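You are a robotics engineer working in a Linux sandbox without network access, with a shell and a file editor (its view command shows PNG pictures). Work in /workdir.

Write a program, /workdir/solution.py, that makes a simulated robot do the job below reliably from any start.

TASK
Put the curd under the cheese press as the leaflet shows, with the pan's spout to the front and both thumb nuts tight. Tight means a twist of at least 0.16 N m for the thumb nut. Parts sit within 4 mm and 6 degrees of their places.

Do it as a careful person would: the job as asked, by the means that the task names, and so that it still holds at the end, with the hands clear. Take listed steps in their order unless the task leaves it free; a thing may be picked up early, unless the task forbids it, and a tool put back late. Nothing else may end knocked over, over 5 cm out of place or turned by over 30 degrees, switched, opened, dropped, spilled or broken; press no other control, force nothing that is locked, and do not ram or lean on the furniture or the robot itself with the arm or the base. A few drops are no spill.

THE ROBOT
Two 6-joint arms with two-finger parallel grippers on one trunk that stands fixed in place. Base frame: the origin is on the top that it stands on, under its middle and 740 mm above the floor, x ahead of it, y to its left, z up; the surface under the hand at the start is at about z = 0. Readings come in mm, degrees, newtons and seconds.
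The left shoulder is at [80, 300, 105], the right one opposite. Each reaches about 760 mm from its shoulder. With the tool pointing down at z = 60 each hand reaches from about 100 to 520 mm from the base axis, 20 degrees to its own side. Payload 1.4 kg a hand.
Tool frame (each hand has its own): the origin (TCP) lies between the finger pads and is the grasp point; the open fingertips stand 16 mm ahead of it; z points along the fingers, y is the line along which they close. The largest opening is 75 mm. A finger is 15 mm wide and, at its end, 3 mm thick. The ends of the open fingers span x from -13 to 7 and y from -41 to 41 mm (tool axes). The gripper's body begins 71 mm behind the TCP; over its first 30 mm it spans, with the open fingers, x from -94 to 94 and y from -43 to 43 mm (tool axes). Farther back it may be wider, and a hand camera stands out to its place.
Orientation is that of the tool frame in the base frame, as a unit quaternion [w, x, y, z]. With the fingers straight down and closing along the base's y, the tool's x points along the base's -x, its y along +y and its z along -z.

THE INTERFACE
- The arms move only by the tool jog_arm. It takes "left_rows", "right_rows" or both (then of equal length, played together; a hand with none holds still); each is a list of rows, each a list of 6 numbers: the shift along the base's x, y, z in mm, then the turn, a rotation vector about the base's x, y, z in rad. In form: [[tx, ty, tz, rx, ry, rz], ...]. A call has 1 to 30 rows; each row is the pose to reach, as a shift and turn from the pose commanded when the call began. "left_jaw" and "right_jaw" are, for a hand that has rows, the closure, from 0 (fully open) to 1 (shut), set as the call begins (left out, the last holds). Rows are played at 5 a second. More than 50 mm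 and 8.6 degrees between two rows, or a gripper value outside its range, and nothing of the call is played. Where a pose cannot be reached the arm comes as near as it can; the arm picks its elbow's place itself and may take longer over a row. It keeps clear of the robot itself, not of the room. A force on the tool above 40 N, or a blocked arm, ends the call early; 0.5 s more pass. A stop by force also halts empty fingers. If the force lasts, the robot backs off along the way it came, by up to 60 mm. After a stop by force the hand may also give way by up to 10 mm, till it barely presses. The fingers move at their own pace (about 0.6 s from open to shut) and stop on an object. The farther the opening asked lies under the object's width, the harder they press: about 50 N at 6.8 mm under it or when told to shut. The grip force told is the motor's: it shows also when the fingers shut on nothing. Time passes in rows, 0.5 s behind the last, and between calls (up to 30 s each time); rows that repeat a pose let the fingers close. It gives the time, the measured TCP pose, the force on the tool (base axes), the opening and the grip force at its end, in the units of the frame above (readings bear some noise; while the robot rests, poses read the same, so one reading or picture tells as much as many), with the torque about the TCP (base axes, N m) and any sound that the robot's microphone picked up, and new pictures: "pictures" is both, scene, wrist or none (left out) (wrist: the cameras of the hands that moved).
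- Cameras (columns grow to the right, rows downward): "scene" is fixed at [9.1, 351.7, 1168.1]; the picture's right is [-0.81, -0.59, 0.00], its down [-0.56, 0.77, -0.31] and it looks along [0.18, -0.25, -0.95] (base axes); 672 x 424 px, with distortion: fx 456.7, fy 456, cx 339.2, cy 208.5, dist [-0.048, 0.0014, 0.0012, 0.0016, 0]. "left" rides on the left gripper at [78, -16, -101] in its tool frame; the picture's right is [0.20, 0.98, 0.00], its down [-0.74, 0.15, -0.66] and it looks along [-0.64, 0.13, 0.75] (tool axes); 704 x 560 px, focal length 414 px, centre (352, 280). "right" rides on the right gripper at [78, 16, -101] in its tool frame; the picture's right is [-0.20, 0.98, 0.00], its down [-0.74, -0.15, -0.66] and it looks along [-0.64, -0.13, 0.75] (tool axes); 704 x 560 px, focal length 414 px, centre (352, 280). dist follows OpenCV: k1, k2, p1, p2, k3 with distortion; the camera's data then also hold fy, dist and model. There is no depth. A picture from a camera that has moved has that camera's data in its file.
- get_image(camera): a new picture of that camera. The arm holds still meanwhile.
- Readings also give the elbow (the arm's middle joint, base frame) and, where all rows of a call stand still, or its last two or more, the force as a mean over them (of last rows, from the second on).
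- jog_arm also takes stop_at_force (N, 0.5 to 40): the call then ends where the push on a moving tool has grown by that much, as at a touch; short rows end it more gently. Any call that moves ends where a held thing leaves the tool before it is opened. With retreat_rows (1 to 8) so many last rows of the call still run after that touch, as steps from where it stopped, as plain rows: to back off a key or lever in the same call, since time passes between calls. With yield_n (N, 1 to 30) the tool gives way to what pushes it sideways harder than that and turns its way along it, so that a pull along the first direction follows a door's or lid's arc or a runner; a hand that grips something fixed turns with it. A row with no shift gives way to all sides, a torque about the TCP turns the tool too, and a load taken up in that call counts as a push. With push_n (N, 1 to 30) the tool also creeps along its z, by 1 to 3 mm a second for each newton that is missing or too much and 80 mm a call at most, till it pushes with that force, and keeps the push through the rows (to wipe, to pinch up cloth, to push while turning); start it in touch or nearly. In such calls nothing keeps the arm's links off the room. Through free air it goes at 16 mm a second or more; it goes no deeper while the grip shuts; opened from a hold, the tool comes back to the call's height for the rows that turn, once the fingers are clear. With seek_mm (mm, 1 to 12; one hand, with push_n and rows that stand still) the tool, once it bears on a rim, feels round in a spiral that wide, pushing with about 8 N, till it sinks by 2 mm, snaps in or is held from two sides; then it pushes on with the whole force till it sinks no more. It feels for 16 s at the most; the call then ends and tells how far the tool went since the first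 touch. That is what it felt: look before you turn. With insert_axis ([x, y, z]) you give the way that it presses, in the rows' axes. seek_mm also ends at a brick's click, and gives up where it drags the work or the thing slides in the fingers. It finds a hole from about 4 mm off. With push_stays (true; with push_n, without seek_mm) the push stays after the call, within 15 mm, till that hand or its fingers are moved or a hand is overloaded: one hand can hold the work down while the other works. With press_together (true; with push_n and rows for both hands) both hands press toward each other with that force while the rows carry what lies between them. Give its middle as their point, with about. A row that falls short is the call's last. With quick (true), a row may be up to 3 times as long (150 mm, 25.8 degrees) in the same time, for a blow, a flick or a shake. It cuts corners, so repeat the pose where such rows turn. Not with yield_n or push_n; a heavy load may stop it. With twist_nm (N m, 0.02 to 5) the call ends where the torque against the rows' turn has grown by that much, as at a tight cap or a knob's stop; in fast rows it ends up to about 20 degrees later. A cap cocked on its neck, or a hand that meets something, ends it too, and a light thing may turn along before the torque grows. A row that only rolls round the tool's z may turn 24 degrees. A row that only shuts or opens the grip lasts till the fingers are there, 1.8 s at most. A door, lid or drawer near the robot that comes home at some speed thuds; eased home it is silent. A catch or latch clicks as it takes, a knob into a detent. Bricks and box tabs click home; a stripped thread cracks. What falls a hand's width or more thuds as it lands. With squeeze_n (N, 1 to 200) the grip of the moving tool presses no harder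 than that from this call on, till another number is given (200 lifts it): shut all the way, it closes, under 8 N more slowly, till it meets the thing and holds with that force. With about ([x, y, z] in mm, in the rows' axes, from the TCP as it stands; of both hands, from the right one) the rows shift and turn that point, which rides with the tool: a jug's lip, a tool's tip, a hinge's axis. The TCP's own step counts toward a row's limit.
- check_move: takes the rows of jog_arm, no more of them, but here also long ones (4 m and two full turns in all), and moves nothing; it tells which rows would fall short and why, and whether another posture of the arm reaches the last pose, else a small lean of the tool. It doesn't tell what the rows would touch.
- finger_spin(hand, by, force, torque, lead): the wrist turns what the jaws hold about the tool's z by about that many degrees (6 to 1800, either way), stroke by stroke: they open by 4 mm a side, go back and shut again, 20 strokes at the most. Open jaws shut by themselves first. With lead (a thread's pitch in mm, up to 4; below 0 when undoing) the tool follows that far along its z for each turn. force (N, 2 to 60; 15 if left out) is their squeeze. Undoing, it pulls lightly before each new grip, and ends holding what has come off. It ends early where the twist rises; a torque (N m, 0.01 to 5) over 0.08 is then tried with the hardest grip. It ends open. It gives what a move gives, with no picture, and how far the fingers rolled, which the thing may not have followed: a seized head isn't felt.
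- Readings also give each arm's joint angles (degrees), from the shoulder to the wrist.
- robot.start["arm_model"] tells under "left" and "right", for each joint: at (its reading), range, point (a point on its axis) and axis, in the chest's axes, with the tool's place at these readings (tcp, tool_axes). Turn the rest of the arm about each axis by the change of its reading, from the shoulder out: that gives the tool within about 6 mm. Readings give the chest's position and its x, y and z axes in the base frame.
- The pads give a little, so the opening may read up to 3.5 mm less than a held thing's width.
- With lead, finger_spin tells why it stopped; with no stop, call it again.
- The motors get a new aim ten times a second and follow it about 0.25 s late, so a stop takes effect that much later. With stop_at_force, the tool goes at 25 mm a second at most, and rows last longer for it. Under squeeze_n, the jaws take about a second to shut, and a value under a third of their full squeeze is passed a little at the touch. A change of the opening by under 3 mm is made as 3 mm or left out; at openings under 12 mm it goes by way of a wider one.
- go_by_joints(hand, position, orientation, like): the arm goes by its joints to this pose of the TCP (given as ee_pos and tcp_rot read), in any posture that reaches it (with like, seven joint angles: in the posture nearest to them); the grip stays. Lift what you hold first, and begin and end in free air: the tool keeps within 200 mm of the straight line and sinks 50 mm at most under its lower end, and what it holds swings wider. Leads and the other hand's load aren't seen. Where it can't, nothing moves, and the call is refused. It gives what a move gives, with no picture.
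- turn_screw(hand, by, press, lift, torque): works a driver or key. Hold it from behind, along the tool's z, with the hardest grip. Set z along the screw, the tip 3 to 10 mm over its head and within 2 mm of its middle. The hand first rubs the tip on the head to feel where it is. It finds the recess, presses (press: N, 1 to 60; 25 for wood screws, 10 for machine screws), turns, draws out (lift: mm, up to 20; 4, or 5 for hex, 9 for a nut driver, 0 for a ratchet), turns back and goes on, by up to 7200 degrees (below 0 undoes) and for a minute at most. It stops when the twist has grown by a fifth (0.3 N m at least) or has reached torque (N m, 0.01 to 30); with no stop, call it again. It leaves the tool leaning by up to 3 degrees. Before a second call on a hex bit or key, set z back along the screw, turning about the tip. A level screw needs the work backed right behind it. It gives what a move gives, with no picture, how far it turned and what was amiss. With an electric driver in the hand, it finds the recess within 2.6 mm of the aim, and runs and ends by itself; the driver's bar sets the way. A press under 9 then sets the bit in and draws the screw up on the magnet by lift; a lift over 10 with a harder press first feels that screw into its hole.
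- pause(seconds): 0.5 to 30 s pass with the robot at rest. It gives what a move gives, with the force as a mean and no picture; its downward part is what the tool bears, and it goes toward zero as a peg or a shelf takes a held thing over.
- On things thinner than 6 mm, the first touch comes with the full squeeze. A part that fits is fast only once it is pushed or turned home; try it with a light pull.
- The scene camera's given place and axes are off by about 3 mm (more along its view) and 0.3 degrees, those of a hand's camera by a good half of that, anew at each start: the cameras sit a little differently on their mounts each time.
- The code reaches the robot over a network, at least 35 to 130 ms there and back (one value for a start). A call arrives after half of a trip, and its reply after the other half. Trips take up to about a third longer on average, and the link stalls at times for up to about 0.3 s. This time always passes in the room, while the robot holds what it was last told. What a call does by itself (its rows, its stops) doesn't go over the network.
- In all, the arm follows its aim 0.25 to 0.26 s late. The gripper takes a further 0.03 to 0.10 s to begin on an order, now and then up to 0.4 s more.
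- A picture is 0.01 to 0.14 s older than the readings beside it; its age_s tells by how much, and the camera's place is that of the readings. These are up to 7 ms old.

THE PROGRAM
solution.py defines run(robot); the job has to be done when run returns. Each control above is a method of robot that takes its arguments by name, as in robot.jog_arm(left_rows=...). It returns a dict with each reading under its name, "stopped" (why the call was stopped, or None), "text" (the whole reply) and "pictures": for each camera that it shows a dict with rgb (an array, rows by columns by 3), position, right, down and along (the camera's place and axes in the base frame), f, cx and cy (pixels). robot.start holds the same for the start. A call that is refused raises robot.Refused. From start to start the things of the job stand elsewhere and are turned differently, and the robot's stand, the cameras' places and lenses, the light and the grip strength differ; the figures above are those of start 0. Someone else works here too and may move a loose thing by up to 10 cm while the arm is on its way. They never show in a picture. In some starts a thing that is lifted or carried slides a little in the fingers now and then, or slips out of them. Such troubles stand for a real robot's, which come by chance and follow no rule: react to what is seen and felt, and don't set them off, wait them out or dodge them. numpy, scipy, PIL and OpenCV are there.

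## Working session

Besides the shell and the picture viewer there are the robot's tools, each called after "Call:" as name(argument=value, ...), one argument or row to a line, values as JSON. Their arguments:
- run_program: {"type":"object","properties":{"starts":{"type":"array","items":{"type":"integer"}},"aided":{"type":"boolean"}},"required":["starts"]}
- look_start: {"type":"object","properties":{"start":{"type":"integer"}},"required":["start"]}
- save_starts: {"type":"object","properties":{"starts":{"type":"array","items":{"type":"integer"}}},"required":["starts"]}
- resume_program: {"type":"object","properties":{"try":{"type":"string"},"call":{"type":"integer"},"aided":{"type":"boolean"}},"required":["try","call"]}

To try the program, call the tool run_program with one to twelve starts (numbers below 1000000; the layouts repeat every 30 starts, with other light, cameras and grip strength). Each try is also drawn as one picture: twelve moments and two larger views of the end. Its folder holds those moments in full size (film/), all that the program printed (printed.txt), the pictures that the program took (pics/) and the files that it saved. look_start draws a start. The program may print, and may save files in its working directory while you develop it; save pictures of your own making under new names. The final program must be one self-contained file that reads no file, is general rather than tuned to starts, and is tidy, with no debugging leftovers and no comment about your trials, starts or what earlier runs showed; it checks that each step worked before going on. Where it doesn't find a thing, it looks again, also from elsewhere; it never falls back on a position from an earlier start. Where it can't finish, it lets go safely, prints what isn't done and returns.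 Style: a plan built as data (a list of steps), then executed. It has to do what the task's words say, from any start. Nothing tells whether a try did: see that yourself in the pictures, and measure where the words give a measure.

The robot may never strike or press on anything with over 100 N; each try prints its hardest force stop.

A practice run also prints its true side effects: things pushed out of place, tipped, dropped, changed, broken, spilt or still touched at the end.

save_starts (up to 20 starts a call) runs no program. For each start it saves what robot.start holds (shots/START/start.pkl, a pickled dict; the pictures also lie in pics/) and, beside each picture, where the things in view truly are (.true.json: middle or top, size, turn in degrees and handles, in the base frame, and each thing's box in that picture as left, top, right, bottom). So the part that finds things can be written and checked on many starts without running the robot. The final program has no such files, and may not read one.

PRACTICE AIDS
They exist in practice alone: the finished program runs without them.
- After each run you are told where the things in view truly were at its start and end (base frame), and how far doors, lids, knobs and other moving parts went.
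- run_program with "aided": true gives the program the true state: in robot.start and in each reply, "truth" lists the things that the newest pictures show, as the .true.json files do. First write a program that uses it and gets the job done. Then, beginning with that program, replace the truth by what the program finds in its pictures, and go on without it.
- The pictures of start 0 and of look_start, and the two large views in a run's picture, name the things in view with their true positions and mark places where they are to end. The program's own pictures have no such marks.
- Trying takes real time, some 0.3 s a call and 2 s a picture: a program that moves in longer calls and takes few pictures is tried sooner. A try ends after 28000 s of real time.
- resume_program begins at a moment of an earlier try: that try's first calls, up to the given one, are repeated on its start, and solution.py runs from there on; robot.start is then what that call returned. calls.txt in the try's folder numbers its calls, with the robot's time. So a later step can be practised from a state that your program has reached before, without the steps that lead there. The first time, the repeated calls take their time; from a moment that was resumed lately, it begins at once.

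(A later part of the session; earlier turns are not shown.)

```bash
cd /workdir/dev; cat src/d_vision.py src/e_find.py
```

```text
# ---------------------------------------------------------------- pictures

# The fingers in the left camera's picture, turned half round: x, y when open, x, y when shut.
FINGER_OUTLINES = np.array([
    [[235, 326, 344, 347], [245, 325, 354, 346], [255, 301, 362, 322], [269, 108, 376, 115], [269, 0, 376, 0],
     [42, 0, 125, 0], [42, 56, 222, 66], [94, 150, 244, 177], [202, 273, 317, 293]],
    [[465, 367, 346, 347], [475, 367, 356, 347], [524, 316, 375, 295], [691, 199, 469, 177], [720, 160, 480, 136],
     [642, 45, 552, 132], [642, 0, 600, 0], [522, 0, 352, 0], [522, 77, 352, 110]]], float)
HAND_PICTURE, HAND_FOCAL = (560, 704), 413.5
CHANNELS = np.array([[1 / 3, 1 / 3, 1 / 3], [1, 0, -1], [-0.5, 1, -0.5]], np.float32)
DIRECTIONS, SPRING_BLUR = 8, 2.2


def free_of_fingers(side, opening):
    rows, columns = HAND_PICTURE
    mask = np.zeros(HAND_PICTURE, np.uint8)
    share = opening / MAX_OPENING
    for finger in FINGER_OUTLINES:
        corners = [columns - 1, rows - 1] - (finger[:, :2] * share + finger[:, 2:] * (1 - share))
        cv2.fillPoly(mask, [corners.round().astype(np.int32)], 1)
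    mask[rows - 125:] = 1
    return cv2.dilate(mask, np.ones((15, 15), np.uint8))[:, ::side] == 0


def sample(image, pixels):
    flat = pixels.reshape(-1, 2).astype(np.float32)
    grid = np.vstack([flat, np.zeros((-len(flat) % 1024, 2), np.float32)]).reshape(-1, 1024, 2)
    values = cv2.remap(image, grid, None, cv2.INTER_LINEAR, borderMode=cv2.BORDER_REPLICATE)
    return values.reshape(-1, *image.shape[2:])[:len(flat)].reshape(pixels.shape[:-1] + image.shape[2:])


def look_up(image, pixels, *layer):
    u = (pixels[..., 0] + 0.5).astype(int).clip(0, image.shape[1] - 1)
    v = (pixels[..., 1] + 0.5).astype(int).clip(0, image.shape[0] - 1)
    return image[(v, u, *layer)]


class View:
    """A picture, the camera that took it and the robot's parts that may be in the way."""

    def __init__(self, picture, arm, blockers, q=None):
        self.rgb, self.arm, self.blockers = picture["rgb"], arm, blockers
        self.focal = np.array([picture["f"], picture.get("fy", picture["f"])])
        self.centre = np.array([picture["cx"], picture["cy"]]) - 0.5
        self.distortion = picture.get("dist")
        self.free = np.zeros(self.rgb.shape[:2], bool)
        self.free[3:-3, 3:-3] = True
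        self.fixed = np.c_[picture["right"], picture["down"], picture["along"], picture["position"]]
        self.fixed = twist(untwist(np.vstack([self.fixed, [0, 0, 0, 1]])))
        if arm:
            self.q = arm.q if q is None else q
            self.free &= free_of_fingers(arm.side, arm.opening)
        self.responses = {}

    @property
    def camera(self):
        return self.arm.tool_at(self.q) @ self.arm.lens(self.arm.error) if self.arm else self.fixed

    @cached_property
    def colours(self):
        """Brightness and two colour differences."""
        return cv2.GaussianBlur(self.rgb.astype(np.float32), (0, 0), 0.8) @ CHANNELS.T

    @cached_property
    def level(self):
        return cv2.GaussianBlur(self.colours[..., 0], (0, 0), 6) + 25

    @cached_property
    def busy(self):
        """Bright where the picture is full of fine detail, as on a coil spring."""
        gx, gy = (cv2.Sobel(self.colours[..., 0], cv2.CV_32F, *d) / 8 for d in ((1, 0), (0, 1)))
        detail = (np.hypot(gx, gy) / self.level / 0.045 - 0.55).clip(0, 1)
        disc = cv2.getStructuringElement(cv2.MORPH_ELLIPSE, (7, 7))
        blobs = cv2.morphologyEx(cv2.morphologyEx(detail, cv2.MORPH_CLOSE, disc), cv2.MORPH_OPEN, disc)
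        return (cv2.GaussianBlur(cv2.erode(blobs, np.ones((3, 3))), (0, 0), 1) * self.level / 2)[..., None]

    def pixels(self, points):
        """Where points, given in the camera's frame, show."""
        p = points[..., :2] / np.maximum(points[..., 2:], 1)
        if self.distortion is not None:
            k1, k2, p1, p2, k3 = self.distortion
            x, y = p[..., 0], p[..., 1]
            r = np.minimum(x * x + y * y, 2)
            gain = 1 + r * (k1 + r * (k2 + r * k3))
            p = np.stack([x * gain + 2 * p1 * x * y + p2 * (r + 2 * x * x),
                          y * gain + 2 * p2 * x * y + p1 * (r + 2 * y * y)], -1)
        return p * self.focal + self.centre

    def project(self, points):
        return self.pixels(moved(inv(self.camera), points))

    def sees(self, points, things):
        """Which points of the base frame are in the picture and not behind anything."""
        eye = self.camera[:3, 3]
        seen = look_up(self.free, self.project(points)) & ~ball_hits(self.blockers, eye, points)
        for thing in things:
            back = inv(thing.world)
            near = seen & ball_hits(np.r_[thing.world[:3, 3], thing.size][None], eye, points + 4 * (points - eye))
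            if near.any():
                seen[near] = ~thing.hides(moved(back, eye[None])[0], moved(back, points[near]))
        return seen

    def edges_of(self, thing, things=(), spacing=3.5):
        """The thing's visible edge points, with their pixels and their normals in the picture."""
        relative = inv(self.camera) @ thing.world
        step = spacing * max(norm(relative[:3, 3]) - thing.size / 2, 80) / self.focal[0]
        points, tangents = thing.outline(inv(relative)[:3, 3], step)
        seen = self.sees(moved(thing.world, points), [t for t in things if t is not thing])
        points, tangents = points[seen], tangents[seen]
        pixels = self.pixels(moved(relative, points))
        along = unit(self.pixels(moved(relative, points + 0.2 * tangents)) - pixels)
        return points, pixels, along[:, ::-1] * [1, -1]

    def crossings(self, thing, pixels, normals, reach):
        """Offsets and strengths of the picture's edges along each normal."""
        offsets = np.arange(-reach - 1, reach + 1.01, 0.5)
        line = pixels[:, None] + normals[:, None] * offsets[:, None]
        sideways = (normals[:, ::-1] * [1, -1])[:, None]
        image = self.busy if thing.kind == "spring" else self.colours
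        profile = sum(sample(image, line + sideways * s) for s in (-1.2, 0, 1.2)) / 3
        slope = norm(profile[:, 2:] - profile[:, :-2], axis=-1) / look_up(self.level, pixels)[:, None]
        a, b, c = slope[:, :-2], slope[:, 1:-1], slope[:, 2:]
        peak = (b >= a) & (b > c) & (b > 0.02) & look_up(self.free, line[:, 2:-2])
        return offsets[2:-2] + 0.25 * (a - c) / np.minimum(a - 2 * b + c, -1e-6), np.where(peak, b, 0)

    def response(self, tolerance, busy):
        """For each direction, how much of an edge there is within `tolerance` pixels."""
        if (tolerance, busy) not in self.responses:
            gx, gy = (np.atleast_3d(cv2.Sobel(self.busy if busy else self.colours, cv2.CV_32F, *d)) / 8
                      for d in ((1, 0), (0, 1)))
            xx, yy, xy = (cv2.GaussianBlur((a * b).sum(2), (0, 0), 0.8) for a, b in ((gx, gx), (gy, gy), (gx, gy)))
            contrast = np.hypot(xx - yy, 2 * xy) + 1e-6
            strength = (np.sqrt(contrast) / self.level / 0.06 - 0.25).clip(0, 1) * self.free
            disc = cv2.getStructuringElement(cv2.MORPH_ELLIPSE, (2 * (tolerance // 2) + 1,) * 2)
            layers = []
            for angle in np.arange(DIRECTIONS, dtype=np.float32) * 2 * np.pi / DIRECTIONS:
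                agreement = 0.5 + ((xx - yy) * np.cos(angle) / 2 + xy * np.sin(angle)) / contrast
                layers.append(cv2.dilate(strength * cv2.pow(agreement, 6), disc))
            self.responses[tolerance, busy] = cv2.GaussianBlur(np.dstack(layers), (0, 0), tolerance / 2)
        return self.responses[tolerance, busy]

    def match(self, pixels, normals, tolerance, busy):
        """Mean edge response of outlines; the part that is out of sight counts as a poor match."""
        layer = np.round(np.arctan2(normals[..., 1], normals[..., 0]) / np.pi * DIRECTIONS).astype(int)
        values = look_up(self.response(tolerance, busy), pixels, layer % DIRECTIONS)
        return np.where(look_up(self.free, pixels), values, 0.2).mean(-1)


def search(views, things, frame, covariance, around=(), count=5000):
    """The motion of `frame`, within its covariance, that brings the things' outlines onto the most edges."""
    outlines = []
    for view in views:
        edges = [(thing, *view.edges_of(thing, around, 5)) for thing in things]
        points = np.vstack([moved(inv(frame) @ thing.world, points) for thing, points, _, _ in edges])
        keep = RNG.permutation(len(points))[:200 // len(views) + 20]
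        if len(keep) >= 8:
            outlines.append((view, inv(view.camera) @ frame, points[keep], np.vstack([e[3] for e in edges])[keep]))
    if not outlines:
        return np.eye(4)
    root, busy = np.linalg.cholesky(covariance), things[0].kind == "spring"
    slopes = np.vstack([pixel_slopes(*outline) for outline in outlines]) @ root
    draws = RNG.normal(size=(count, 6)) * 1.3
    for tolerance in (8, 4, 2):
        motions = twist(draws @ root.T)
        score = np.mean([view.match(view.pixels(moved(relative @ motions, points)), normals, tolerance, busy)
                         for view, relative, points, normals in outlines], axis=0) - 0.002 * (draws ** 2).sum(1)
        best = draws[np.argsort(-score)[:30]]
        scatter = inv(np.eye(6) * 4 + slopes.T @ slopes / len(slopes) / (0.35 * tolerance) ** 2 * 3)
        draws = np.repeat(best, 70, axis=0) + RNG.multivariate_normal(np.zeros(6), scatter, 2100)
    return twist(root @ best[0])


def pixel_slopes(view, relative, points, normals):
    """How far edge points move along their normals for each way that their thing can move."""
    probes = view.pixels(moved(relative @ twist(np.vstack([np.zeros(6), 1e-5 * np.eye(6)])), points))
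    return ((probes[1:] - probes[0]) * normals).sum(-1).T / 1e-5


def fit(views, loose, known=(), around=(), reaches=(6, 4, 3, 2)):
    """Adjust things and arms so that the things' outlines lie on the pictures' edges.

    `loose` maps each thing or arm that may be adjusted to its covariance and to the pose that it
    is expected at. The `known` things are outlined as well; those `around` only hide others.
    Returns the share of each thing's outline that found an edge, and each adjusted pose's covariance.
    """
    def get(item):
        return item.fix if isinstance(item, Arm) else item.pose

    def put(item, pose):
        setattr(item, "fix" if isinstance(item, Arm) else "pose", pose)

    blocks = {item: slice(6 * k, 6 * k + 6) for k, item in enumerate(loose)}
    things = list(dict.fromkeys([t for t in loose if isinstance(t, Thing)] + list(known)))
    prior = np.zeros((6 * len(loose),) * 2)
    for item, (covariance, _) in loose.items():
        prior[blocks[item], blocks[item]] = inv(covariance)
    for reach in reaches:
        rows = []
        for view in views:
            for thing in things:
                points, pixels, normals = view.edges_of(thing, {*things, *around})
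                if len(points) < 4:
                    continue
                slopes = pixel_slopes(view, inv(view.camera) @ thing.world, points, normals)
                jacobian = np.zeros((len(points), len(prior)))
                if thing in loose:
                    jacobian[:, blocks[thing]] += slopes
                for arm, sign in ((thing.holder, 1), (view.arm, -1)):
                    if arm in loose:
                        tool = arm.tool_at(view.q) if arm is view.arm else arm.tool
                        jacobian[:, blocks[arm]] += sign * slopes @ carry_over(inv(thing.world) @ tool)
                offsets, strengths = view.crossings(thing, pixels, normals, reach)
                blur = SPRING_BLUR if thing.kind == "spring" else 1
                rows.append((jacobian / blur, offsets / blur, strengths, [thing] * len(points)))
        if not rows:
            return {thing: 0.0 for thing in things}, {item: c for item, (c, _) in loose.items()}
        jacobian, offsets, strengths, owners = (np.concatenate(column) for column in zip(*rows))
        drift = np.concatenate([untwist(inv(expected) @ get(item)) for item, (_, expected) in loose.items()])
        x, every = np.zeros(len(prior)), np.arange(len(jacobian))
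        for width in np.linspace(reach / 2 + 0.5, 0.8, 6):
            nearness = 1 / (1 + ((offsets - (jacobian @ x)[:, None]) / width) ** 2)
            merit = (strengths / 0.12).clip(0, 1) * nearness
            pick = merit.argmax(1)
            weight = (merit * nearness)[every, pick]
            information = jacobian.T @ (jacobian * weight[:, None]) * 0.3 + prior
            x = np.linalg.solve(information, jacobian.T @ (weight * offsets[every, pick]) * 0.3 - prior @ drift)
        for item, block in blocks.items():
            put(item, get(item) @ twist(x[block]))
    found = ((abs(offsets - (jacobian @ x)[:, None]) < 1.2) & (strengths > 0.035)).any(1)
    shares = {thing: found[owners == thing].sum() / max((owners == thing).sum(), 25) for thing in things}
    posterior = inv(information)
    return shares, {item: posterior[block, block] for item, block in blocks.items()}


# ---------------------------------------------------------------- finding the things

MAP_STEP = 2.0
MAP_POINTS = np.dstack(np.meshgrid(np.arange(-20, 720, MAP_STEP), np.arange(-670, 670, MAP_STEP), indexing="ij"))
Mark = namedtuple("Mark", "height half colour tolerance yaws")
# How things look from above: the height and half size of their main outline, their colour
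# against the table's (brightness, red over blue, green) and the turns to try, in degrees.
MARKS = {
    "press": Mark(DECK, (72, 125), (0.4, 0.7, 0.07), (0.45, 0.25, 0.1), range(-88, 92, 4)),
    "leaflet": Mark(0, (14, 210), (0.65, 0.12, 0), (0.3, 0.15, 0.07), range(-45, 48, 3)),
    "mould": Mark(MOULD_RIM, (44,), (0.5, 0.25, 0.05), (0.3, 0.2, 0.1), (0,)),
    "bar": Mark(BAR_HEIGHT, (15, 115), (-0.1, 0.8, -0.03), (0.35, 0.25, 0.08), range(-90, 90, 3)),
    "follower": Mark(12, (41,), (0.3, 0.65, 0.06), (0.4, 0.22, 0.08), (0,)),
    "pan": Mark(20, (57, 63), (0.2, 0.04, 0), (0.6, 0.14, 0.06), range(-90, 90, 4)),
    "nut": Mark(NUT_HEIGHT, (15,), (-0.1, 1.15, 0.3), (0.5, 0.45, 0.16), (0,)),
    "spring": Mark(SPRING_HEIGHT / 2, (10,), (0, 0.03, 0), (2, 0.14, 0.07), (0,)),
}
SPOUT_OUTLINE = np.array([(x, y, 0) for x in (-72, -76, -80, -84) for y in (-12, 12)]
                         + [(-84, y, 0) for y in (-6, 0, 6)])


def open_ground(view, things):
    """The pixels that show neither the robot nor any of these things."""
    mask = view.free.astype(np.uint8)
    back = inv(view.camera)
    around = np.array([(np.cos(a), np.sin(a), z) for a in np.arange(0, 6.2, 0.52) for z in (-0.4, 0.4)])
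    clouds = [moved(back, ball[None, :3]) + ball[3] * around for ball in view.blockers]
    clouds += [moved(back @ thing.world, solid.fill(30)) for thing in things for solid in thing.solids]
    for cloud in clouds:
        cloud = cloud[cloud[:, 2] > 20]
        if len(cloud):
            cv2.fillConvexPoly(mask, cv2.convexHull(view.pixels(cloud).astype(np.int32)), 0)
    return cv2.erode(mask, np.ones((7, 7), np.uint8))


def top_view(views, things, mark):
    """Maps of the level plane at the mark's height: cover, colour match and edges, over all views."""
    points = np.dstack([MAP_POINTS, np.full(MAP_POINTS.shape[:2], mark.height)])
    total = np.zeros(points.shape[:2] + (5,), np.float32)
    for view in views:
        local = moved(inv(view.camera), points).astype(np.float32)
        pixels = view.pixels(local).astype(np.float32)
        seen = cv2.remap(open_ground(view, things), pixels, None, cv2.INTER_NEAREST) * (local[..., 2] > 20)
        middle = seen * (abs(MAP_POINTS - [330, 0]) < [280, 560]).all(2) > 0
        if middle.sum() < 300:
            continue
        colours = cv2.remap(np.log(cv2.GaussianBlur(view.rgb, (0, 0), 0.8) + np.float32(12)) @ CHANNELS.T,
                            pixels, None, cv2.INTER_LINEAR)
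        colours -= np.median(colours[middle], axis=0)
        hue = np.exp(-(((colours - np.float32(mark.colour)) / np.float32(mark.tolerance)) ** 2).sum(2) / 2)
        gx, gy = (cv2.Sobel(colours, cv2.CV_32F, *d) / 8 for d in ((0, 1), (1, 0)))
        xx, yy, xy = ((a * b).sum(2) for a, b in ((gx, gx), (gy, gy), (gx, gy)))
        edge = (np.sqrt(xx + yy) / 0.08 - 0.2).clip(0, 1)
        gain = edge / (xx + yy + 1e-9)
        distance = norm(local, axis=2)
        sharpness = (400 / distance).clip(0, 1) ** 2 * (abs(view.camera[2, 3] - mark.height) / distance) ** 3
        weight = cv2.erode(seen, np.ones((3, 3), np.uint8)) * sharpness
        total += np.dstack([np.ones_like(hue), hue, edge, (xx - yy) * gain, 2 * xy * gain]) * weight[..., None]
    total /= total[..., :1] + 0.003
    return cv2.split(cv2.GaussianBlur(total, (0, 0), 0.8))


def candidates(views, things, kind, count=3):
    """The best places for a thing of this kind on the table: (score, pose), the best first."""
    mark = MARKS[kind]
    cover, hue, edge, edge_cos, edge_sin = top_view(views, things, mark)
    size = int((norm(mark.half) + 30) / MAP_STEP)
    grid = np.dstack(np.mgrid[-size:size + 1, -size:size + 1]) * MAP_STEP

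    def mean(image, kernel, signs=1.0):
        return cv2.filter2D(image, -1, np.float32(kernel * signs / kernel.sum()), borderType=cv2.BORDER_CONSTANT)

    best, best_yaw = np.full(hue.shape, -1.0), np.zeros(hue.shape)
    for yaw in np.array(mark.yaws) * DEG:
        local = grid @ turn(2, yaw)[:2, :2]
        if len(mark.half) == 1:
            outside, normal = norm(local, axis=2) - mark.half[0], np.arctan2(grid[..., 1], grid[..., 0])
        else:
            beyond = abs(local) - mark.half
            outside, normal = beyond.max(2), yaw + beyond.argmax(2) * np.pi / 2
        rim, face, ring = np.exp(-(outside / 2) ** 2), outside < -1, (outside > 6) & (outside < 22)
        if kind == "leaflet":
            rim, ring = rim * (local[..., 0] < 0), ring & (local[..., 0] < 0)
        if kind == "spring":
            score = mean(edge * hue, face) - 1.5 * mean(edge + 0.4 * (1 - hue), ring)
        else:
            lines = mean(edge_cos, rim, np.cos(2 * normal)) + mean(edge_sin, rim, np.sin(2 * normal))
            colour = mean(hue, face) - (0 if kind == "pan" else 0.5 * mean(hue, ring))
            score = np.sqrt(colour.clip(0) * (lines + (-0.1 if kind == "pan" else 0.15)).clip(0))
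        best_yaw[score > best] = yaw
        best = np.maximum(best, score)
    found = []
    for _ in range(count):
        at = np.unravel_index(best.argmax(), best.shape)
        pose = upright([*MAP_POINTS[at], 0, best_yaw[at]])
        if kind == "leaflet":
            pose = pose @ shift(82)
        if kind == "pan":
            turned = pose @ turn(2, np.arange(4) * np.pi / 2)
            cells = (moved(turned, SPOUT_OUTLINE)[..., :2] - MAP_POINTS[0, 0]) / MAP_STEP
            pose = turned[look_up(edge, cells[..., ::-1]).sum(1).argmax()]
        found.append((best[at], pose))
        best[norm(MAP_POINTS - MAP_POINTS[at], axis=2) < 1.5 * max(mark.half) + 10] = -1
    return found


# ---------------------------------------------------------------- calibration

ARM_NOISE = spread(0.45, 0.1)
TCP_DOUBT = 4.0


class Calibration:
    """The press's place and both arms' errors, from the hand cameras' sightings of the press."""

    def __init__(self, arms, press):
        self.arms, self.press, self.sightings = arms, press, {arm: [] for arm in arms}
        self.start = np.r_[state_of(press.pose), ERROR_MEAN, ERROR_MEAN]
        self.spread = np.r_[12, 12, 1, 2.5 * DEG, ERROR_SPREAD, ERROR_SPREAD]
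        self.x, self.covariance = np.zeros(len(self.start)), None
        self.update()

    def unpack(self, x):
        values = self.start + x * self.spread
        return upright(values[:4]), dict(zip(self.arms, np.split(values[4:], 2)))

    def misses(self, x, arm, joints, cameras):
        """From the modelled tool to the one that each camera pose, in the press's frame, implies."""
        press, errors = self.unpack(x)
        return untwist(inv(arm.model(joints, errors[arm])) @ press @ cameras @ inv(arm.lens(errors[arm])))

    def doubt(self, arm, q):
        """Covariance of the tool's pose against the press, at these joint angles."""
        camera = inv(self.press.pose) @ arm.model(q, arm.error) @ arm.lens(arm.error)
        probes = self.x + 1e-4 * np.vstack([0 * self.x, np.eye(len(self.x))])
        misses = np.array([self.misses(x, arm, q, camera) for x in probes])
        slopes = (misses[1:] - misses[0]).T / 1e-4
        return slopes @ self.covariance @ slopes.T + ARM_NOISE

    def sight(self, view, things=()):
        """Measure the press in a picture and learn from it. Returns whether it was seen well."""
        arm, press = view.arm, self.press
        arm.fix = np.eye(4)
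        doubt = self.doubt(arm, view.q)
        arm.fix = inv(search([view], [press], arm.tool_at(view.q), doubt, things))
        shares, covariances = fit([view], {arm: (9 * doubt, np.eye(4))}, [press], things)
        camera, arm.fix = inv(press.pose) @ view.camera, np.eye(4)
        if shares[press] < 0.62:
            return False
        self.sightings[arm].append((view.q, camera, inv(np.linalg.cholesky(covariances[arm] + ARM_NOISE))))
        self.update()
        return True

    def update(self):
        groups = {arm: [np.array(column) for column in zip(*rows)] for arm, rows in self.sightings.items() if rows}

        def residuals(x, trust):
            errors = self.unpack(x)[1]
            terms = [x] + [(arm.model(WORKING_POSTURE, errors[arm]) - arm.chain(WORKING_POSTURE)[4])[:3, 3]
                           / TCP_DOUBT for arm in self.arms]
            for arm, (joints, cameras, whiten) in groups.items():
                rows = np.einsum("nij,nj->ni", whiten, self.misses(x, arm, joints, cameras))
                terms.append((rows / (1 + (rows ** 2).sum(1, keepdims=True) / trust) ** 0.35).ravel())
            return np.concatenate(terms)

        for trust in (1e4, 20):
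            result = least_squares(residuals, self.x, args=(trust,), ftol=1e-2, max_nfev=12)
            self.x = result.x
        self.covariance = inv(result.jac.T @ result.jac)
        self.press.pose, errors = self.unpack(self.x)
        for arm in self.arms:
            arm.error = errors[arm]
```

```bash
cd /workdir/dev; cat src/f_cell.py src/g_watch.py
```

```text
# ---------------------------------------------------------------- moving and looking

ROW_MM, ROW_TURN, MAX_ROWS = 40.0, 7.5 * DEG, 30
TRAVEL_GAP, MAX_TRIM = 20.0, 1.5 * DEG
BOUNDS = np.array([760, 740])
REST = np.array([-35, -20, 85, 84, 55, 100]) * DEG


def joint_distance(a, b):
    return norm((a - b) * JOINT_REACH, axis=-1)


def joint_line(a, b, step=15.0):
    return np.linspace(a, b, int(joint_distance(a, b) / step) + 2)


def pose_line(A, B, count=8):
    step = step_between(A, B)
    return np.array([stepped(A, step * share) for share in np.linspace(0, 1, count)])


def eased(poses, pace):
    """Rows of poses along a path, starting and ending gently, cut into calls."""
    steps = step_between(poses[:-1], poses[1:])
    cost = np.maximum(norm(steps[:, :3], axis=1) / ROW_MM, norm(steps[:, 3:], axis=1) / ROW_TURN) / pace
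    along = np.r_[0, np.cumsum(cost + 1e-6)]
    bounds = np.linspace(0, along[-1], int(along[-1] / (MAX_ROWS - 7)) + 2)
    for first, last in zip(bounds, bounds[1:]):
        speeds = np.r_[0.4, np.ones(int(last - first)), 0.6, 0.25, 0.08] if last - first > 0.3 else np.ones(1)
        marks = np.interp(first + (last - first) * np.cumsum(speeds) / speeds.sum(), along, np.arange(len(along)))
        index = np.minimum(marks.astype(int), len(steps) - 1)
        rows = [stepped(poses[i], steps[i] * (mark - i)) for i, mark in zip(index, marks)]
        yield np.array(rows + rows[-1:])


class Cell:
    """The robot and the things around it: safe moves and pictures."""

    def __init__(self, robot):
        self.robot, self.first_pictures = robot, robot.start["pictures"]
        self.arms = [Arm(hand) for hand in SIDES]
        self.things = []
        for arm in self.arms:
            arm.read(robot.start)
            arm.aim = arm.reading

    def other(self, arm):
        return self.arms[arm is self.arms[0]]

    def call(self, control, **arguments):
        try:
            reply = getattr(self.robot, control)(**arguments)
        except self.robot.Refused as refusal:
            raise Trouble(f"a move was refused: {refusal}") from refusal
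        for arm in self.arms:
            arm.read(reply)
        return reply

    def play(self, arm, poses, jaw=None, **options):
        """Play rows of read poses. Returns why the call was stopped, or None."""
        if jaw is not None:
            options[arm.hand + "_jaw"] = float(np.clip(1 - jaw / MAX_OPENING, 0, 1))
            arm.spread_to = jaw or arm.spread_to
        options[arm.hand + "_rows"] = step_between(arm.aim, poses).round(5).tolist()
        reply = self.call("jog_arm", **options)
        arm.aim = arm.reading if reply["stopped"] else poses[-1]
        if arm.load and arm.opening < arm.held_at / 2:
            lost = arm.drop()
            print("   LOST", state_of(lost.pose), reply["text"].split("\n")[0], self.robot.n)  #dbg
            lost.pose = AWAY
            raise Trouble(f"the {lost.kind} has slipped out of the fingers")
        return reply["stopped"]

    def aims(self, arm, joints):
        if np.any(arm.room(joints) < -2 * DEG):
            raise Trouble(f"the way is out of the {arm.hand} arm's reach")
        return arm.command(joints)

    def follow(self, arm, aims, pace, **options):
        for rows in eased(np.concatenate([arm.aim[None], aims]), pace):
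            stopped = self.play(arm, rows, **options)
            if stopped:
                raise Trouble(f"the {arm.hand} arm was stopped: {stopped}")

    def glide(self, arm, pose, pace=0.5, **options):
        """Move the aim straight to where it should bring the tool to a true pose."""
        self.follow(arm, self.aims(arm, arm.joints_for(pose))[None], pace, **options)

    def settle(self, arm, pose, within=0.7, tries=5):
        """Bring the tool itself to a true pose in free air, trimming the aim against joint friction."""
        self.glide(arm, pose)
        for _ in range(tries):
            miss = step_between(arm.tool, pose)
            if norm(miss * [1, 1, 0.5, 40, 40, 60]) < within:
                break
            arm.trim = (arm.trim + 0.7 * (arm.joints_for(pose) - arm.q)).clip(-MAX_TRIM, MAX_TRIM)
            self.glide(arm, pose)

    def jaw(self, arm, opening, **options):
        self.play(arm, np.array([arm.aim] * 4), jaw=opening, **options)

    def look(self, arm=None):
        """A new picture from a hand's camera, or else from the scene camera."""
        name = arm.hand if arm else "scene"
        picture = self.robot.get_image(camera=name)["pictures"][name]
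        return View(picture, arm, self.blockers(arm))

    def blockers(self, arm):
        covers = [a.cover() for a in self.arms if a is not arm]
        return np.vstack(covers + [FIXTURE_BALLS] + (arm.balls(arm.q, arm.opening)[3:] if arm else []))

    def clearance(self, arm, joints, opening=None, skip=(), tips=0):
        """For each row of joint angles, the least gap between the arm, with its load, and the rest.

        With `tips`, the load is left out and the finger tips count as that much farther away.
        """
        hand, wrist, fore, upper = arm.balls(joints, arm.opening if opening is None else opening)
        hand[:, :TIP_BALLS, 3] -= tips
        if arm.load and not tips:
            points = moved(arm.tool_at(joints) @ arm.load.pose, arm.load.body)
            hand = np.concatenate([hand, np.pad(points, ((0, 0), (0, 0), (0, 1)))], 1)
        outer = np.concatenate([hand, wrist, fore], 1)
        every = np.concatenate([outer, upper], 1)
        gaps = [(every[..., 2] - every[..., 3]).min(1), (BOUNDS - abs(every[..., :2])).min((1, 2)),
                ball_gap(outer, FIXTURE_BALLS), ball_gap(hand, upper), ball_gap(every, self.other(arm).cover()) - 10]
        gaps += [(thing.distance(outer[..., :3]) - outer[..., 3]).min(1)
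                 for thing in self.things if thing is not arm.load and thing not in skip]
        return np.min(gaps, axis=0)

    def route(self, arm, goal, lean):
        """Corners of a path of joint angles that keeps clear and tips the load by no more than `lean`."""
        ends = np.array([arm.q, goal])
        end_gaps = self.clearance(arm, ends) - 3

        def lack(joints, gap):
            need = (end_gaps + 0.1 * joint_distance(joints[:, None], ends)).min(1).clip(None, gap)
            lacking = need - self.clearance(arm, joints)
            if arm.load:
                leans = np.arccos((arm.tool_at(joints) @ arm.load.pose)[:, 2, 2].clip(-1, 1))
                lacking = np.maximum(lacking, 100 * (leans - lean))
            return lacking

        if lack(joint_line(*ends), TRAVEL_GAP).max() <= 0:
            return ends
        for scatter, gap in ((0.7, TRAVEL_GAP), (1.3, TRAVEL_GAP), (0.7, 14), (1.3, 14), (2.0, 10), (0.8, 8)):
            nodes = self.waypoints(arm, ends, scatter)
            nodes = np.vstack([ends, nodes[lack(nodes, gap) <= 0]])
            lengths = joint_distance(nodes[:, None], nodes) + 1e-6
            costs = lengths + 30 + lengths ** 2 / 2000
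            for _ in range(100):
                totals, before = dijkstra(costs, indices=1, return_predecessors=True)
                if np.isinf(totals[0]):
                    break
                path = [0]
                while path[-1] != 1:
                    path.append(before[path[-1]])
                lines = [joint_line(nodes[a], nodes[b]) for a, b in zip(path, path[1:])]
                lacks = np.split(lack(np.vstack(lines), gap), np.cumsum([len(line) for line in lines]))
                if np.concatenate(lacks).max() <= 0:
                    return nodes[path]
                for line, lacking in zip(lines, lacks):
                    if lacking.max() > 0:
                        away = joint_distance(nodes, line[lacking.argmax()]) ** 2
                        along = ((away[:, None] - away + lengths ** 2) / (2 * lengths)).clip(0, lengths)
                        passing = away[:, None] - along * (away[:, None] - away + lengths ** 2) / lengths + along ** 2
                        costs[passing < (5 + 1.5 * lacking.max()) ** 2] = np.inf
        raise Trouble(f"no clear way for the {arm.hand} arm")

    @staticmethod
    def waypoints(arm, ends, scatter, count=200):
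        """Postures straight away from both ends, and others about the way between them, mostly higher."""
        tools = arm.tool_at(ends)[:, None]
        exits = [shift(x, 0, z) @ tools for x in (-150, -100, -50, 0, 70, 140) for z in (0, 30, 70, 120) if x or z]
        exits = arm.joints_for(np.concatenate(exits + [tools @ shift(z=-np.array([40, 90]))], 1)).reshape(-1, 6)
        joints = ends[0] + (ends[1] - ends[0]) * RNG.uniform(-0.3, 1.3, (6 * count, 1)).clip(0, 1)
        noise = RNG.normal(size=joints.shape) * scatter * RNG.uniform(0.2, 1, (len(joints), 1))
        if arm.load:
            poses = arm.tool_at(joints) @ arm.load.pose
            places = poses[:, :3, 3] + noise[:, :3] * [80, 80, 60] + [0, 0, 50]
            poses = upright(np.c_[places, np.arctan2(poses[:, 1, 0], poses[:, 0, 0]) + noise[:, 3] * 0.5])
            joints = arm.joints_for(poses @ inv(arm.load.pose))
        else:
            joints = joints + (noise * [20, 15, 15, 20, 15, 25] + [0, -12, 0, 0, 0, 0]) * DEG
        joints = np.vstack([exits, joints])
        joints[:, 3] = joints[:, 3].clip(None, JOINT_RANGE[3, 1] - 3 * DEG)
        return joints[arm.room(joints) > 2 * DEG][:len(exits) + count]

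    def travel(self, arm, goal, jaw=None, lean=20 * DEG):
        """Go through free air to these joint angles, the slower the less room there is."""
        corners = self.route(arm, goal, lean)
        arm.fix, arm.trim = np.eye(4), np.zeros(6)
        if not arm.load:
            arm.aim = arm.reading
        for a, b in zip(corners, corners[1:]):
            line = joint_line(a, b)
            pace = np.clip(self.clearance(arm, line).min() / 40, 0.3, 0.7 if arm.load else 1.0)
            self.follow(arm, self.aims(arm, line[1:]), pace, jaw=jaw)

    def park(self, arm):
        if joint_distance(arm.q, REST) > 40:
            self.travel(arm, REST)


# ---------------------------------------------------------------- knowing where things are

RAISED = np.array([0, -10, 75, 75, 90, 0]) * DEG
OVERHEAD = np.array([(swing, -20, 85, 84, 55, 100) for swing in (-75, -47, -19, 9, 37)]) * DEG
SLANTED = np.array([(48, -20, 86, 85, 90, 0), (80, -25, 95, 84, 125, -90)]) * DEG
ELSEWHERE = np.array([14, 25, -15, -10, 0, 0]) * DEG
LOOSE_KINDS = ("mould", "bar", "follower", "pan", "nut", "nut", "spring", "spring")
GOOD_SCORE = 0.4
ON_TABLE = spread((5, 5, 0.7), (0.3, 0.3, 2.5))
VIEW_DOUBT, MOUNTED_DOUBT = spread(0.8, 0.1), spread((0.6, 0.6, 0.3), 0.25)


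class Watcher(Cell):
    """Finds and measures the things."""

    def __init__(self, robot):
        super().__init__(robot)
        self.press = self.calibration = None

    def sweep(self, postures):
        views = []
        for arm in self.arms:
            self.park(self.other(arm))
            for posture in postures:
                self.travel(arm, posture, jaw=None if arm.load else 0)
                views.append(self.look(arm))
            self.park(arm)
        return views + [self.look()]

    def survey(self):
        """Look the table over from above, calibrate the arms on the press and find every part."""
        for arm in self.arms:
            self.travel(arm, RAISED, jaw=0)
        views = self.sweep(np.vstack([OVERHEAD, SLANTED]))
        score, pose = candidates(views, [], "press")[0]
        if score < 0.3:
            raise Trouble("the press was not found")
        self.press = Thing("press", pose)
        self.calibration = Calibration(self.arms, self.press)
        slab = moved(pose, self.press.solids[0].fill(20))
        shown = {view: view.sees(slab, []).mean() for view in views if view.arm}
        for view in sorted(shown, key=shown.get, reverse=True):
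            if shown[view] > 0.4:
                self.calibration.sight(view)
        if min(map(len, self.calibration.sightings.values())) < 2:
            raise Trouble("the press was not seen well enough")
        self.things = [self.press] + [Thing(kind, AWAY) for kind in ("leaflet",) + LOOSE_KINDS]
        self.locate(self.things[1:], views)

    def rescan(self, postures=OVERHEAD):
        """Find anew whatever is not mounted."""
        if self.things:
            self.locate([t for t in self.things[2:] if not t.place and t.world[2, 3] < 10], self.sweep(postures))

    def locate(self, things, views):
        """Find these things on the table; those that do not show are AWAY."""
        for thing in things:
            thing.pose = AWAY
        for thing in things:
            for score, pose in candidates(views, [t for t in self.things if t.pose is not AWAY], thing.kind):
                thing.pose = pose
                share = fit([v for v in views if v.arm], {thing: (ON_TABLE, pose)}, [], self.things)[0][thing]
                print("   found", thing.kind, round(float(score), 2), round(share, 2), state_of(thing.pose))  #dbg
                if score > GOOD_SCORE:
                    break
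                thing.pose = AWAY

    def loose(self, kind):
        """The parts of a kind that wait to be mounted."""
        for postures in (None, np.vstack([SLANTED, OVERHEAD + ELSEWHERE])):
            if postures is not None:
                self.rescan(postures)
            parts = [t for t in self.things if t.kind == kind and not t.place and t.pose is not AWAY]
            if parts:
                return parts
        raise Trouble(f"the {kind} was not found")

    def measure(self, views, thing, doubt):
        """Refine a thing's pose within a covariance. Returns the share of its outline that was found."""
        expected = thing.pose
        thing.pose = expected @ search(views, [thing], thing.world, doubt, self.things)
        return fit(views, {thing: (doubt, expected)}, [], self.things)[0][thing]

    def measure_at_press(self, views, thing, doubt):
        """The same, with the hands' poses measured against the press and what is mounted on it."""
        fixed = [self.press] + [t for t in self.things if t.place and t is not thing]
        loose = {}
        for view in views:
            view.arm.fix = np.eye(4)
            loose[view.arm] = 3 * self.calibration.doubt(view.arm, view.q) + VIEW_DOUBT, np.eye(4)
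            outlined = [t for t in fixed if t.kind != "spring"]
            view.arm.fix = inv(search([view], outlined, view.arm.tool_at(view.q), loose[view.arm][0], self.things))
        fit(views, loose, fixed, self.things, (4, 3))
        loose.update({t: (MOUNTED_DOUBT, t.pose) for t in fixed[1:]})
        loose[thing] = doubt, thing.pose
        thing.pose = thing.pose @ search(views, [thing], thing.world, doubt, self.things)
        return fit(views, loose, [self.press], self.things, (4, 3, 2))[0]

    def viewpoint(self, arm, thing, points, keep_out=None, across=None, distance=(150, 340)):
        """Joint angles from which the arm's camera sees these points of a thing well."""
        count, centre = 30000, points.mean(0)
        azimuth, roll = RNG.uniform(-np.pi, np.pi, (2, count))
        dip, away = RNG.uniform(12, 70, count) * DEG, RNG.uniform(*distance, count)
        cameras = (shift(*centre) @ turn(2, azimuth) @ turn(1, np.pi / 2 + dip) @ shift(z=-away)
                   @ turn(2, roll) @ turn(0, RNG.uniform(-22, -6, count) * DEG)
                   @ turn(1, RNG.uniform(-18, 18, count) * DEG))
        joints = arm.joints_for(cameras @ inv(arm.lens(arm.error)))
        merit = -away / 400 - joint_distance(joints, arm.q) / 6000 - abs(dip - 35 * DEG) / 3
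        if across is not None:
            merit += 0.7 * norm(np.cross(unit(centre - cameras[:, :3, 3]), across)[:, 2:], axis=1)
        reached = np.flatnonzero(arm.room(joints) > 4 * DEG)
        order = []
        for batch in np.array_split(reached[np.argsort(-merit[reached])], len(reached) // 150 + 1):
            if len(batch) and len(order) < 60:
                clear = self.clearance(arm, joints[batch]) > TRAVEL_GAP + 5
                if keep_out is not None:
                    clear &= ball_gap(np.concatenate(arm.balls(joints[batch], 0), 1), keep_out) > TRAVEL_GAP + 10
                order += list(batch[clear])
        order = order[:80]
        if not order:
            return None
        picture, blockers = self.first_pictures[arm.hand], self.blockers(arm)
        rest = [t for t in self.things if t is not thing]
        shown = [View(picture, arm, blockers, joints[k]).sees(points, rest).mean() for k in order]
        return joints[order[np.argmax(merit[order] + 2 * np.array(shown))]]
```

```bash
cd /workdir/dev; cat src/h_work.py
```

```text
# ---------------------------------------------------------------- picking up and setting down

Grip = namedtuple("Grip", "width opening squeeze weight share places")
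# `share` is how much of the outline a picture has to confirm. Places are (x, y, z, yaw in degrees)
# in the part's frame; the fingers close across the yaw.
GRIPS = {
    "pan": Grip(3, 14, 200, 2.7, 0.5,
                [(x, s * 62.5, 14, yaw) for s in SIGNS for x in (-22, 0, 22) for yaw in (0, 180)]
                + [(x, y, 14, yaw) for x, y in ((56.5, -22), (56.5, 0), (56.5, 22), (-56.5, -36), (-56.5, 36))
                   for yaw in (90, -90)]),
    "mould": Grip(3, 22, 200, 4.8, 0.6, [(0, s * 43.5, MOULD_RIM - 9, 0) for s in SIGNS]),
    "follower": Grip(42, 62, 200, 1.2, 0.6, [(0, 0, BOSS_TOP - 10, 0)]),
    "bar": Grip(30, 50, 200, 1.0, 0.65, [(0, -s * y, 11, s * 90) for s in SIGNS for y in (0, 18, 36, 50)]),
    "spring": Grip(18, 40, 15, 0.1, 0.4, [(0, 0, 19, 0)]),
    "nut": Grip(30, 46, 200, 0.4, 0.55, [(0, 0, 10, 0)]),
}
TILTS = np.arange(0, 42, 5) * DEG
PAD = shift(z=-10)
FAR_LOOK, NEAR_LOOK, LIFT, HOVER, BACK_OFF = 100, 35, 35, 22, 45
CLOSE_BY, IN_HAND = spread((1.5, 1.5, 0.7), (0.3, 0.3, 1)), spread(1.5, 1.5)
SLIPPED = spread((5, 1, 5), (2, 10, 2))
Choice = namedtuple("Choice", "merit ease arm part grasp")


def symmetries(kind):
    count = 24 if kind in ROUND else 2 if kind == "bar" else 1
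    return turn(2, np.arange(count) * 2 * np.pi / count)


def grasps(kind):
    """Tool poses in the part's frame."""
    places = upright(np.array(GRIPS[kind].places) * [1, 1, 1, DEG])
    return (places[:, None] @ tool_pointing(0, TILTS) @ PAD).reshape(-1, 4, 4)


class Carrier(Watcher):
    """Picks parts up, carries them and sets them down."""

    def ease(self, arm, part, poses):
        """For each list of tool poses, how comfortably the arm takes them all: 0 is barely, 1 is well."""
        poses = np.stack(poses, -3)
        joints = arm.joints_for(poses)
        ease = ((arm.room(joints).min(-1) / DEG - 2) / 12).clip(None, 1)
        fine = ease > 0
        if fine.any():
            gaps = self.clearance(arm, joints[fine].reshape(-1, 6), GRIPS[part.kind].opening, [part], tips=12)
            ease[fine] = np.minimum(ease[fine], (gaps.reshape(fine.sum(), -1).min(1) - 8) / 14)
        return ease

    def pick_ease(self, arm, part, tools):
        return self.ease(arm, part, [tools @ shift(z=-back) for back in (0, NEAR_LOOK, FAR_LOOK)]
                         + [shift(z=LIFT) @ tools])

    def place_ease(self, arm, part, tools, seat, entry):
        poses = [shift(z=up) @ tools for up in (0, entry / 2, entry + HOVER)] + [tools @ shift(z=-BACK_OFF)]
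        if part.kind == "nut" and entry:
            poses += [seat @ shift(z=entry + 5) @ turn(2, s * 38 * DEG) @ inv(seat) @ tools for s in SIGNS]
        return self.ease(arm, part, poses)

    def choose(self, parts, seat, entry):
        """The best arm, part and grasp for taking one of these parts to a seat."""
        choices = []
        for arm in self.arms:
            for part in parts:
                held = grasps(part.kind)
                turned = symmetries(part.kind) @ held[:, None]
                options = turned if part.kind in ROUND else held[:, None]
                picking = self.pick_ease(arm, part, part.pose @ options)
                placing = np.full((len(held), 1), -5.0)
                usable = picking.max(1) > -0.5
                placing[usable, 0] = self.place_ease(arm, part, seat @ turned[usable], seat, entry).max(1)
                ease, joints = np.minimum(picking, placing), arm.joints_for(part.pose @ options)
                comfort = (0.2 * (picking + placing) - 0.8 * held[:, None, 2, 2]
                           - 0.08 * np.nan_to_num(abs(joints[..., 5]) + 2 * abs(joints[..., 4] - np.pi / 2)))
                merit = np.where(ease > 0, ease.clip(None, 0.7) + comfort, ease - 9)
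                best = np.unravel_index(merit.argmax(), merit.shape)
                choices.append(Choice(merit[best], ease[best], arm, part, options[best]))
        return max(choices, key=lambda choice: choice.merit)

    def free_spots(self, part):
        """Poses on the table with room around them, the nearest to the part first."""
        spots = upright(RNG.uniform((170, -480, 0, -np.pi), (480, 480, 0, np.pi), (300, 4)))
        gaps = np.min([t.distance(moved(spots, part.body)).min(1) for t in self.things if t is not part], axis=0)
        spots = spots[gaps > min(45, np.quantile(gaps, 0.85))]
        return spots[np.argsort(norm(spots[:, :2, 3] - part.world[:2, 3], axis=1))]

    def fetch(self, kind, seat, entry):
        """Take up a part of this kind in a grasp that suits the seat, moving it first if there is none."""
        parts = self.loose(kind)
        choice = self.choose(parts, seat, entry)
        if choice.ease < 0.12:
            self.relay(parts, seat, entry, choice.ease)
            choice = self.choose(parts, seat, entry)
        if choice.ease < -0.3:
            raise Trouble(f"there is no way to grip the {kind}")
        self.pick(choice)
        return choice.arm

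    def relay(self, parts, seat, entry, direct):
        """Move one of the parts to a spot from which it is easier to take to the seat."""
        best, first, through = direct + 0.1, None, None
        for part in parts:
            for spot in self.free_spots(part)[:60:2]:
                pose, part.pose = part.pose, spot
                onward = self.choose([part], seat, entry).ease if best < 0.25 else best
                part.pose = pose
                if onward > best:
                    choice = self.choose([part], spot, 0)
                    if min(choice.ease, onward) > best:
                        best, first, through = min(choice.ease, onward), choice, spot
        if first:
            print("   relay", round(direct, 2), round(best, 2), state_of(through))  #dbg
            self.pick(first)
            self.set_down(first.arm, [through])
            self.park(first.arm)

    def confirm(self, arm, part, doubt, within):
        """Measure a part with the hand's camera; it has to be about where it was thought to be."""
        expected = part.pose
        views = [self.look(arm)]
        share = self.measure(views, part, doubt)
        debug(self, views, "confirm")  #dbg
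        print("   look", round(share, 2), untwist(inv(expected) @ part.pose) / U)  #dbg
        if share < GRIPS[part.kind].share or norm((part.pose - expected)[:3, 3]) > within:
            part.pose = expected
            raise Trouble(f"the {part.kind} is not where it was")

    def pick(self, choice):
        """Come closer look by look, grip and lift."""
        _, _, arm, part, grasp = choice
        print("   pick", part.kind, arm.hand, round(choice.ease, 2), "tilt", round(np.arccos(-grasp[2, 2]) / DEG), grasp[:3, 3], state_of(part.pose))  #dbg
        grip = GRIPS[part.kind]
        self.travel(arm, arm.joints_for(part.pose @ grasp @ shift(z=-FAR_LOOK)), jaw=grip.opening)
        self.confirm(arm, part, ON_TABLE, 14)
        arm.way_out = arm.tool
        self.glide(arm, part.pose @ grasp @ shift(z=-NEAR_LOOK))
        self.confirm(arm, part, CLOSE_BY, 6)
        self.settle(arm, part.pose @ grasp, 1.2, 2)
        self.confirm(arm, part, CLOSE_BY, 6)
        before = arm.tool  #dbg
        self.jaw(arm, 0, squeeze_n=grip.squeeze)
        print("   grip", arm.opening, step_between(before, part.pose @ grasp) / U, arm.force)  #dbg
        if not max(1.2, grip.width - 4.5) < arm.opening < grip.width + 2.5:
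            raise Trouble(f"the grip missed the {part.kind}")
        arm.take(part, grip.weight)
        gripped = arm.tool
        self.glide(arm, shift(z=LIFT) @ gripped, 0.3)
        try:
            self.check_hold(arm)
        except Trouble:
            self.glide(arm, gripped, 0.2)
            self.release(arm)
            raise
        arm.way_out = None

    def check_hold(self, arm):
        """Measure how the load lies in the fingers."""
        try:
            self.confirm(arm, arm.load, IN_HAND, 6)
        except Trouble:
            across = carry_over(inv(arm.load.pose))
            self.confirm(arm, arm.load, across @ SLIPPED @ across.T, 60)

    def best_turn(self, arm, seat, entry):
        """Of the seat's like poses, the one that the arm takes its load to best, and how easily."""
        seats = seat @ symmetries(arm.load.kind)
        tools = seats @ inv(arm.load.pose)
        ease = self.place_ease(arm, arm.load, tools, seat, entry)
        best = (ease - np.nan_to_num(joint_distance(arm.joints_for(tools), WORKING_POSTURE)) / 4000).argmax()
        return seats[best], ease[best]

    def steer(self, arm, places, pace):
        """Move the aim so that the load, if nothing held it, would pass these places."""
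        self.follow(arm, self.aims(arm, arm.joints_for(np.array(places) @ inv(arm.load.pose))), pace)

    def set_down(self, arm, spots):
        """Stand the load on the table, at the first of these spots that the arm reaches well."""
        spot, ease = max((self.best_turn(arm, spot, 0) for spot in spots), key=lambda pair: min(pair[1], 0.2))
        if ease < -0.3:
            raise Trouble(f"there is no room to set the {arm.load.kind} down")
        part = arm.load
        self.travel(arm, arm.joints_for(spot @ shift(z=HOVER + 8) @ inv(part.pose)))
        self.check_hold(arm)
        self.settle(arm, spot @ shift(z=8) @ inv(part.pose), 2, 2)
        self.steer(arm, [spot @ shift(z=-5)], 0.15)
        self.release(arm)
        part.pose = upright(state_of(part.pose) * [1, 1, 0, 1])

    def release(self, arm):
        """Let the load's weight off the arm, open the fingers and draw them back."""
        arm.bearing = -1.0
        self.glide(arm, arm.tool)
        self.let_go(arm, GRIPS[arm.drop().kind].opening)

    def let_go(self, arm, opening):
        arm.way_out = arm.tool @ shift(z=-BACK_OFF)
        self.jaw(arm, opening, squeeze_n=200)
        self.glide(arm, arm.way_out)
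        arm.way_out = None

    def free_hands(self):
        """From whatever state: back out, stand any load on the table and go to rest."""
        for arm in sorted(self.arms, key=lambda arm: bool(arm.load or arm.way_out is not None)):
            if arm.way_out is not None:
                if not arm.load:
                    self.jaw(arm, arm.spread_to, squeeze_n=200)
                self.glide(arm, arm.way_out, 0.25)
                arm.way_out = None
            if arm.load:
                self.set_down(arm, self.free_spots(arm.load)[:25])
            self.park(arm)

    def stand_down(self):
        """Free the hands as well as may be."""
        for _ in range(3):
            try:
                return self.free_hands()
            except Trouble as trouble:
                print(f"Trouble while freeing the hands: {trouble}.")
```

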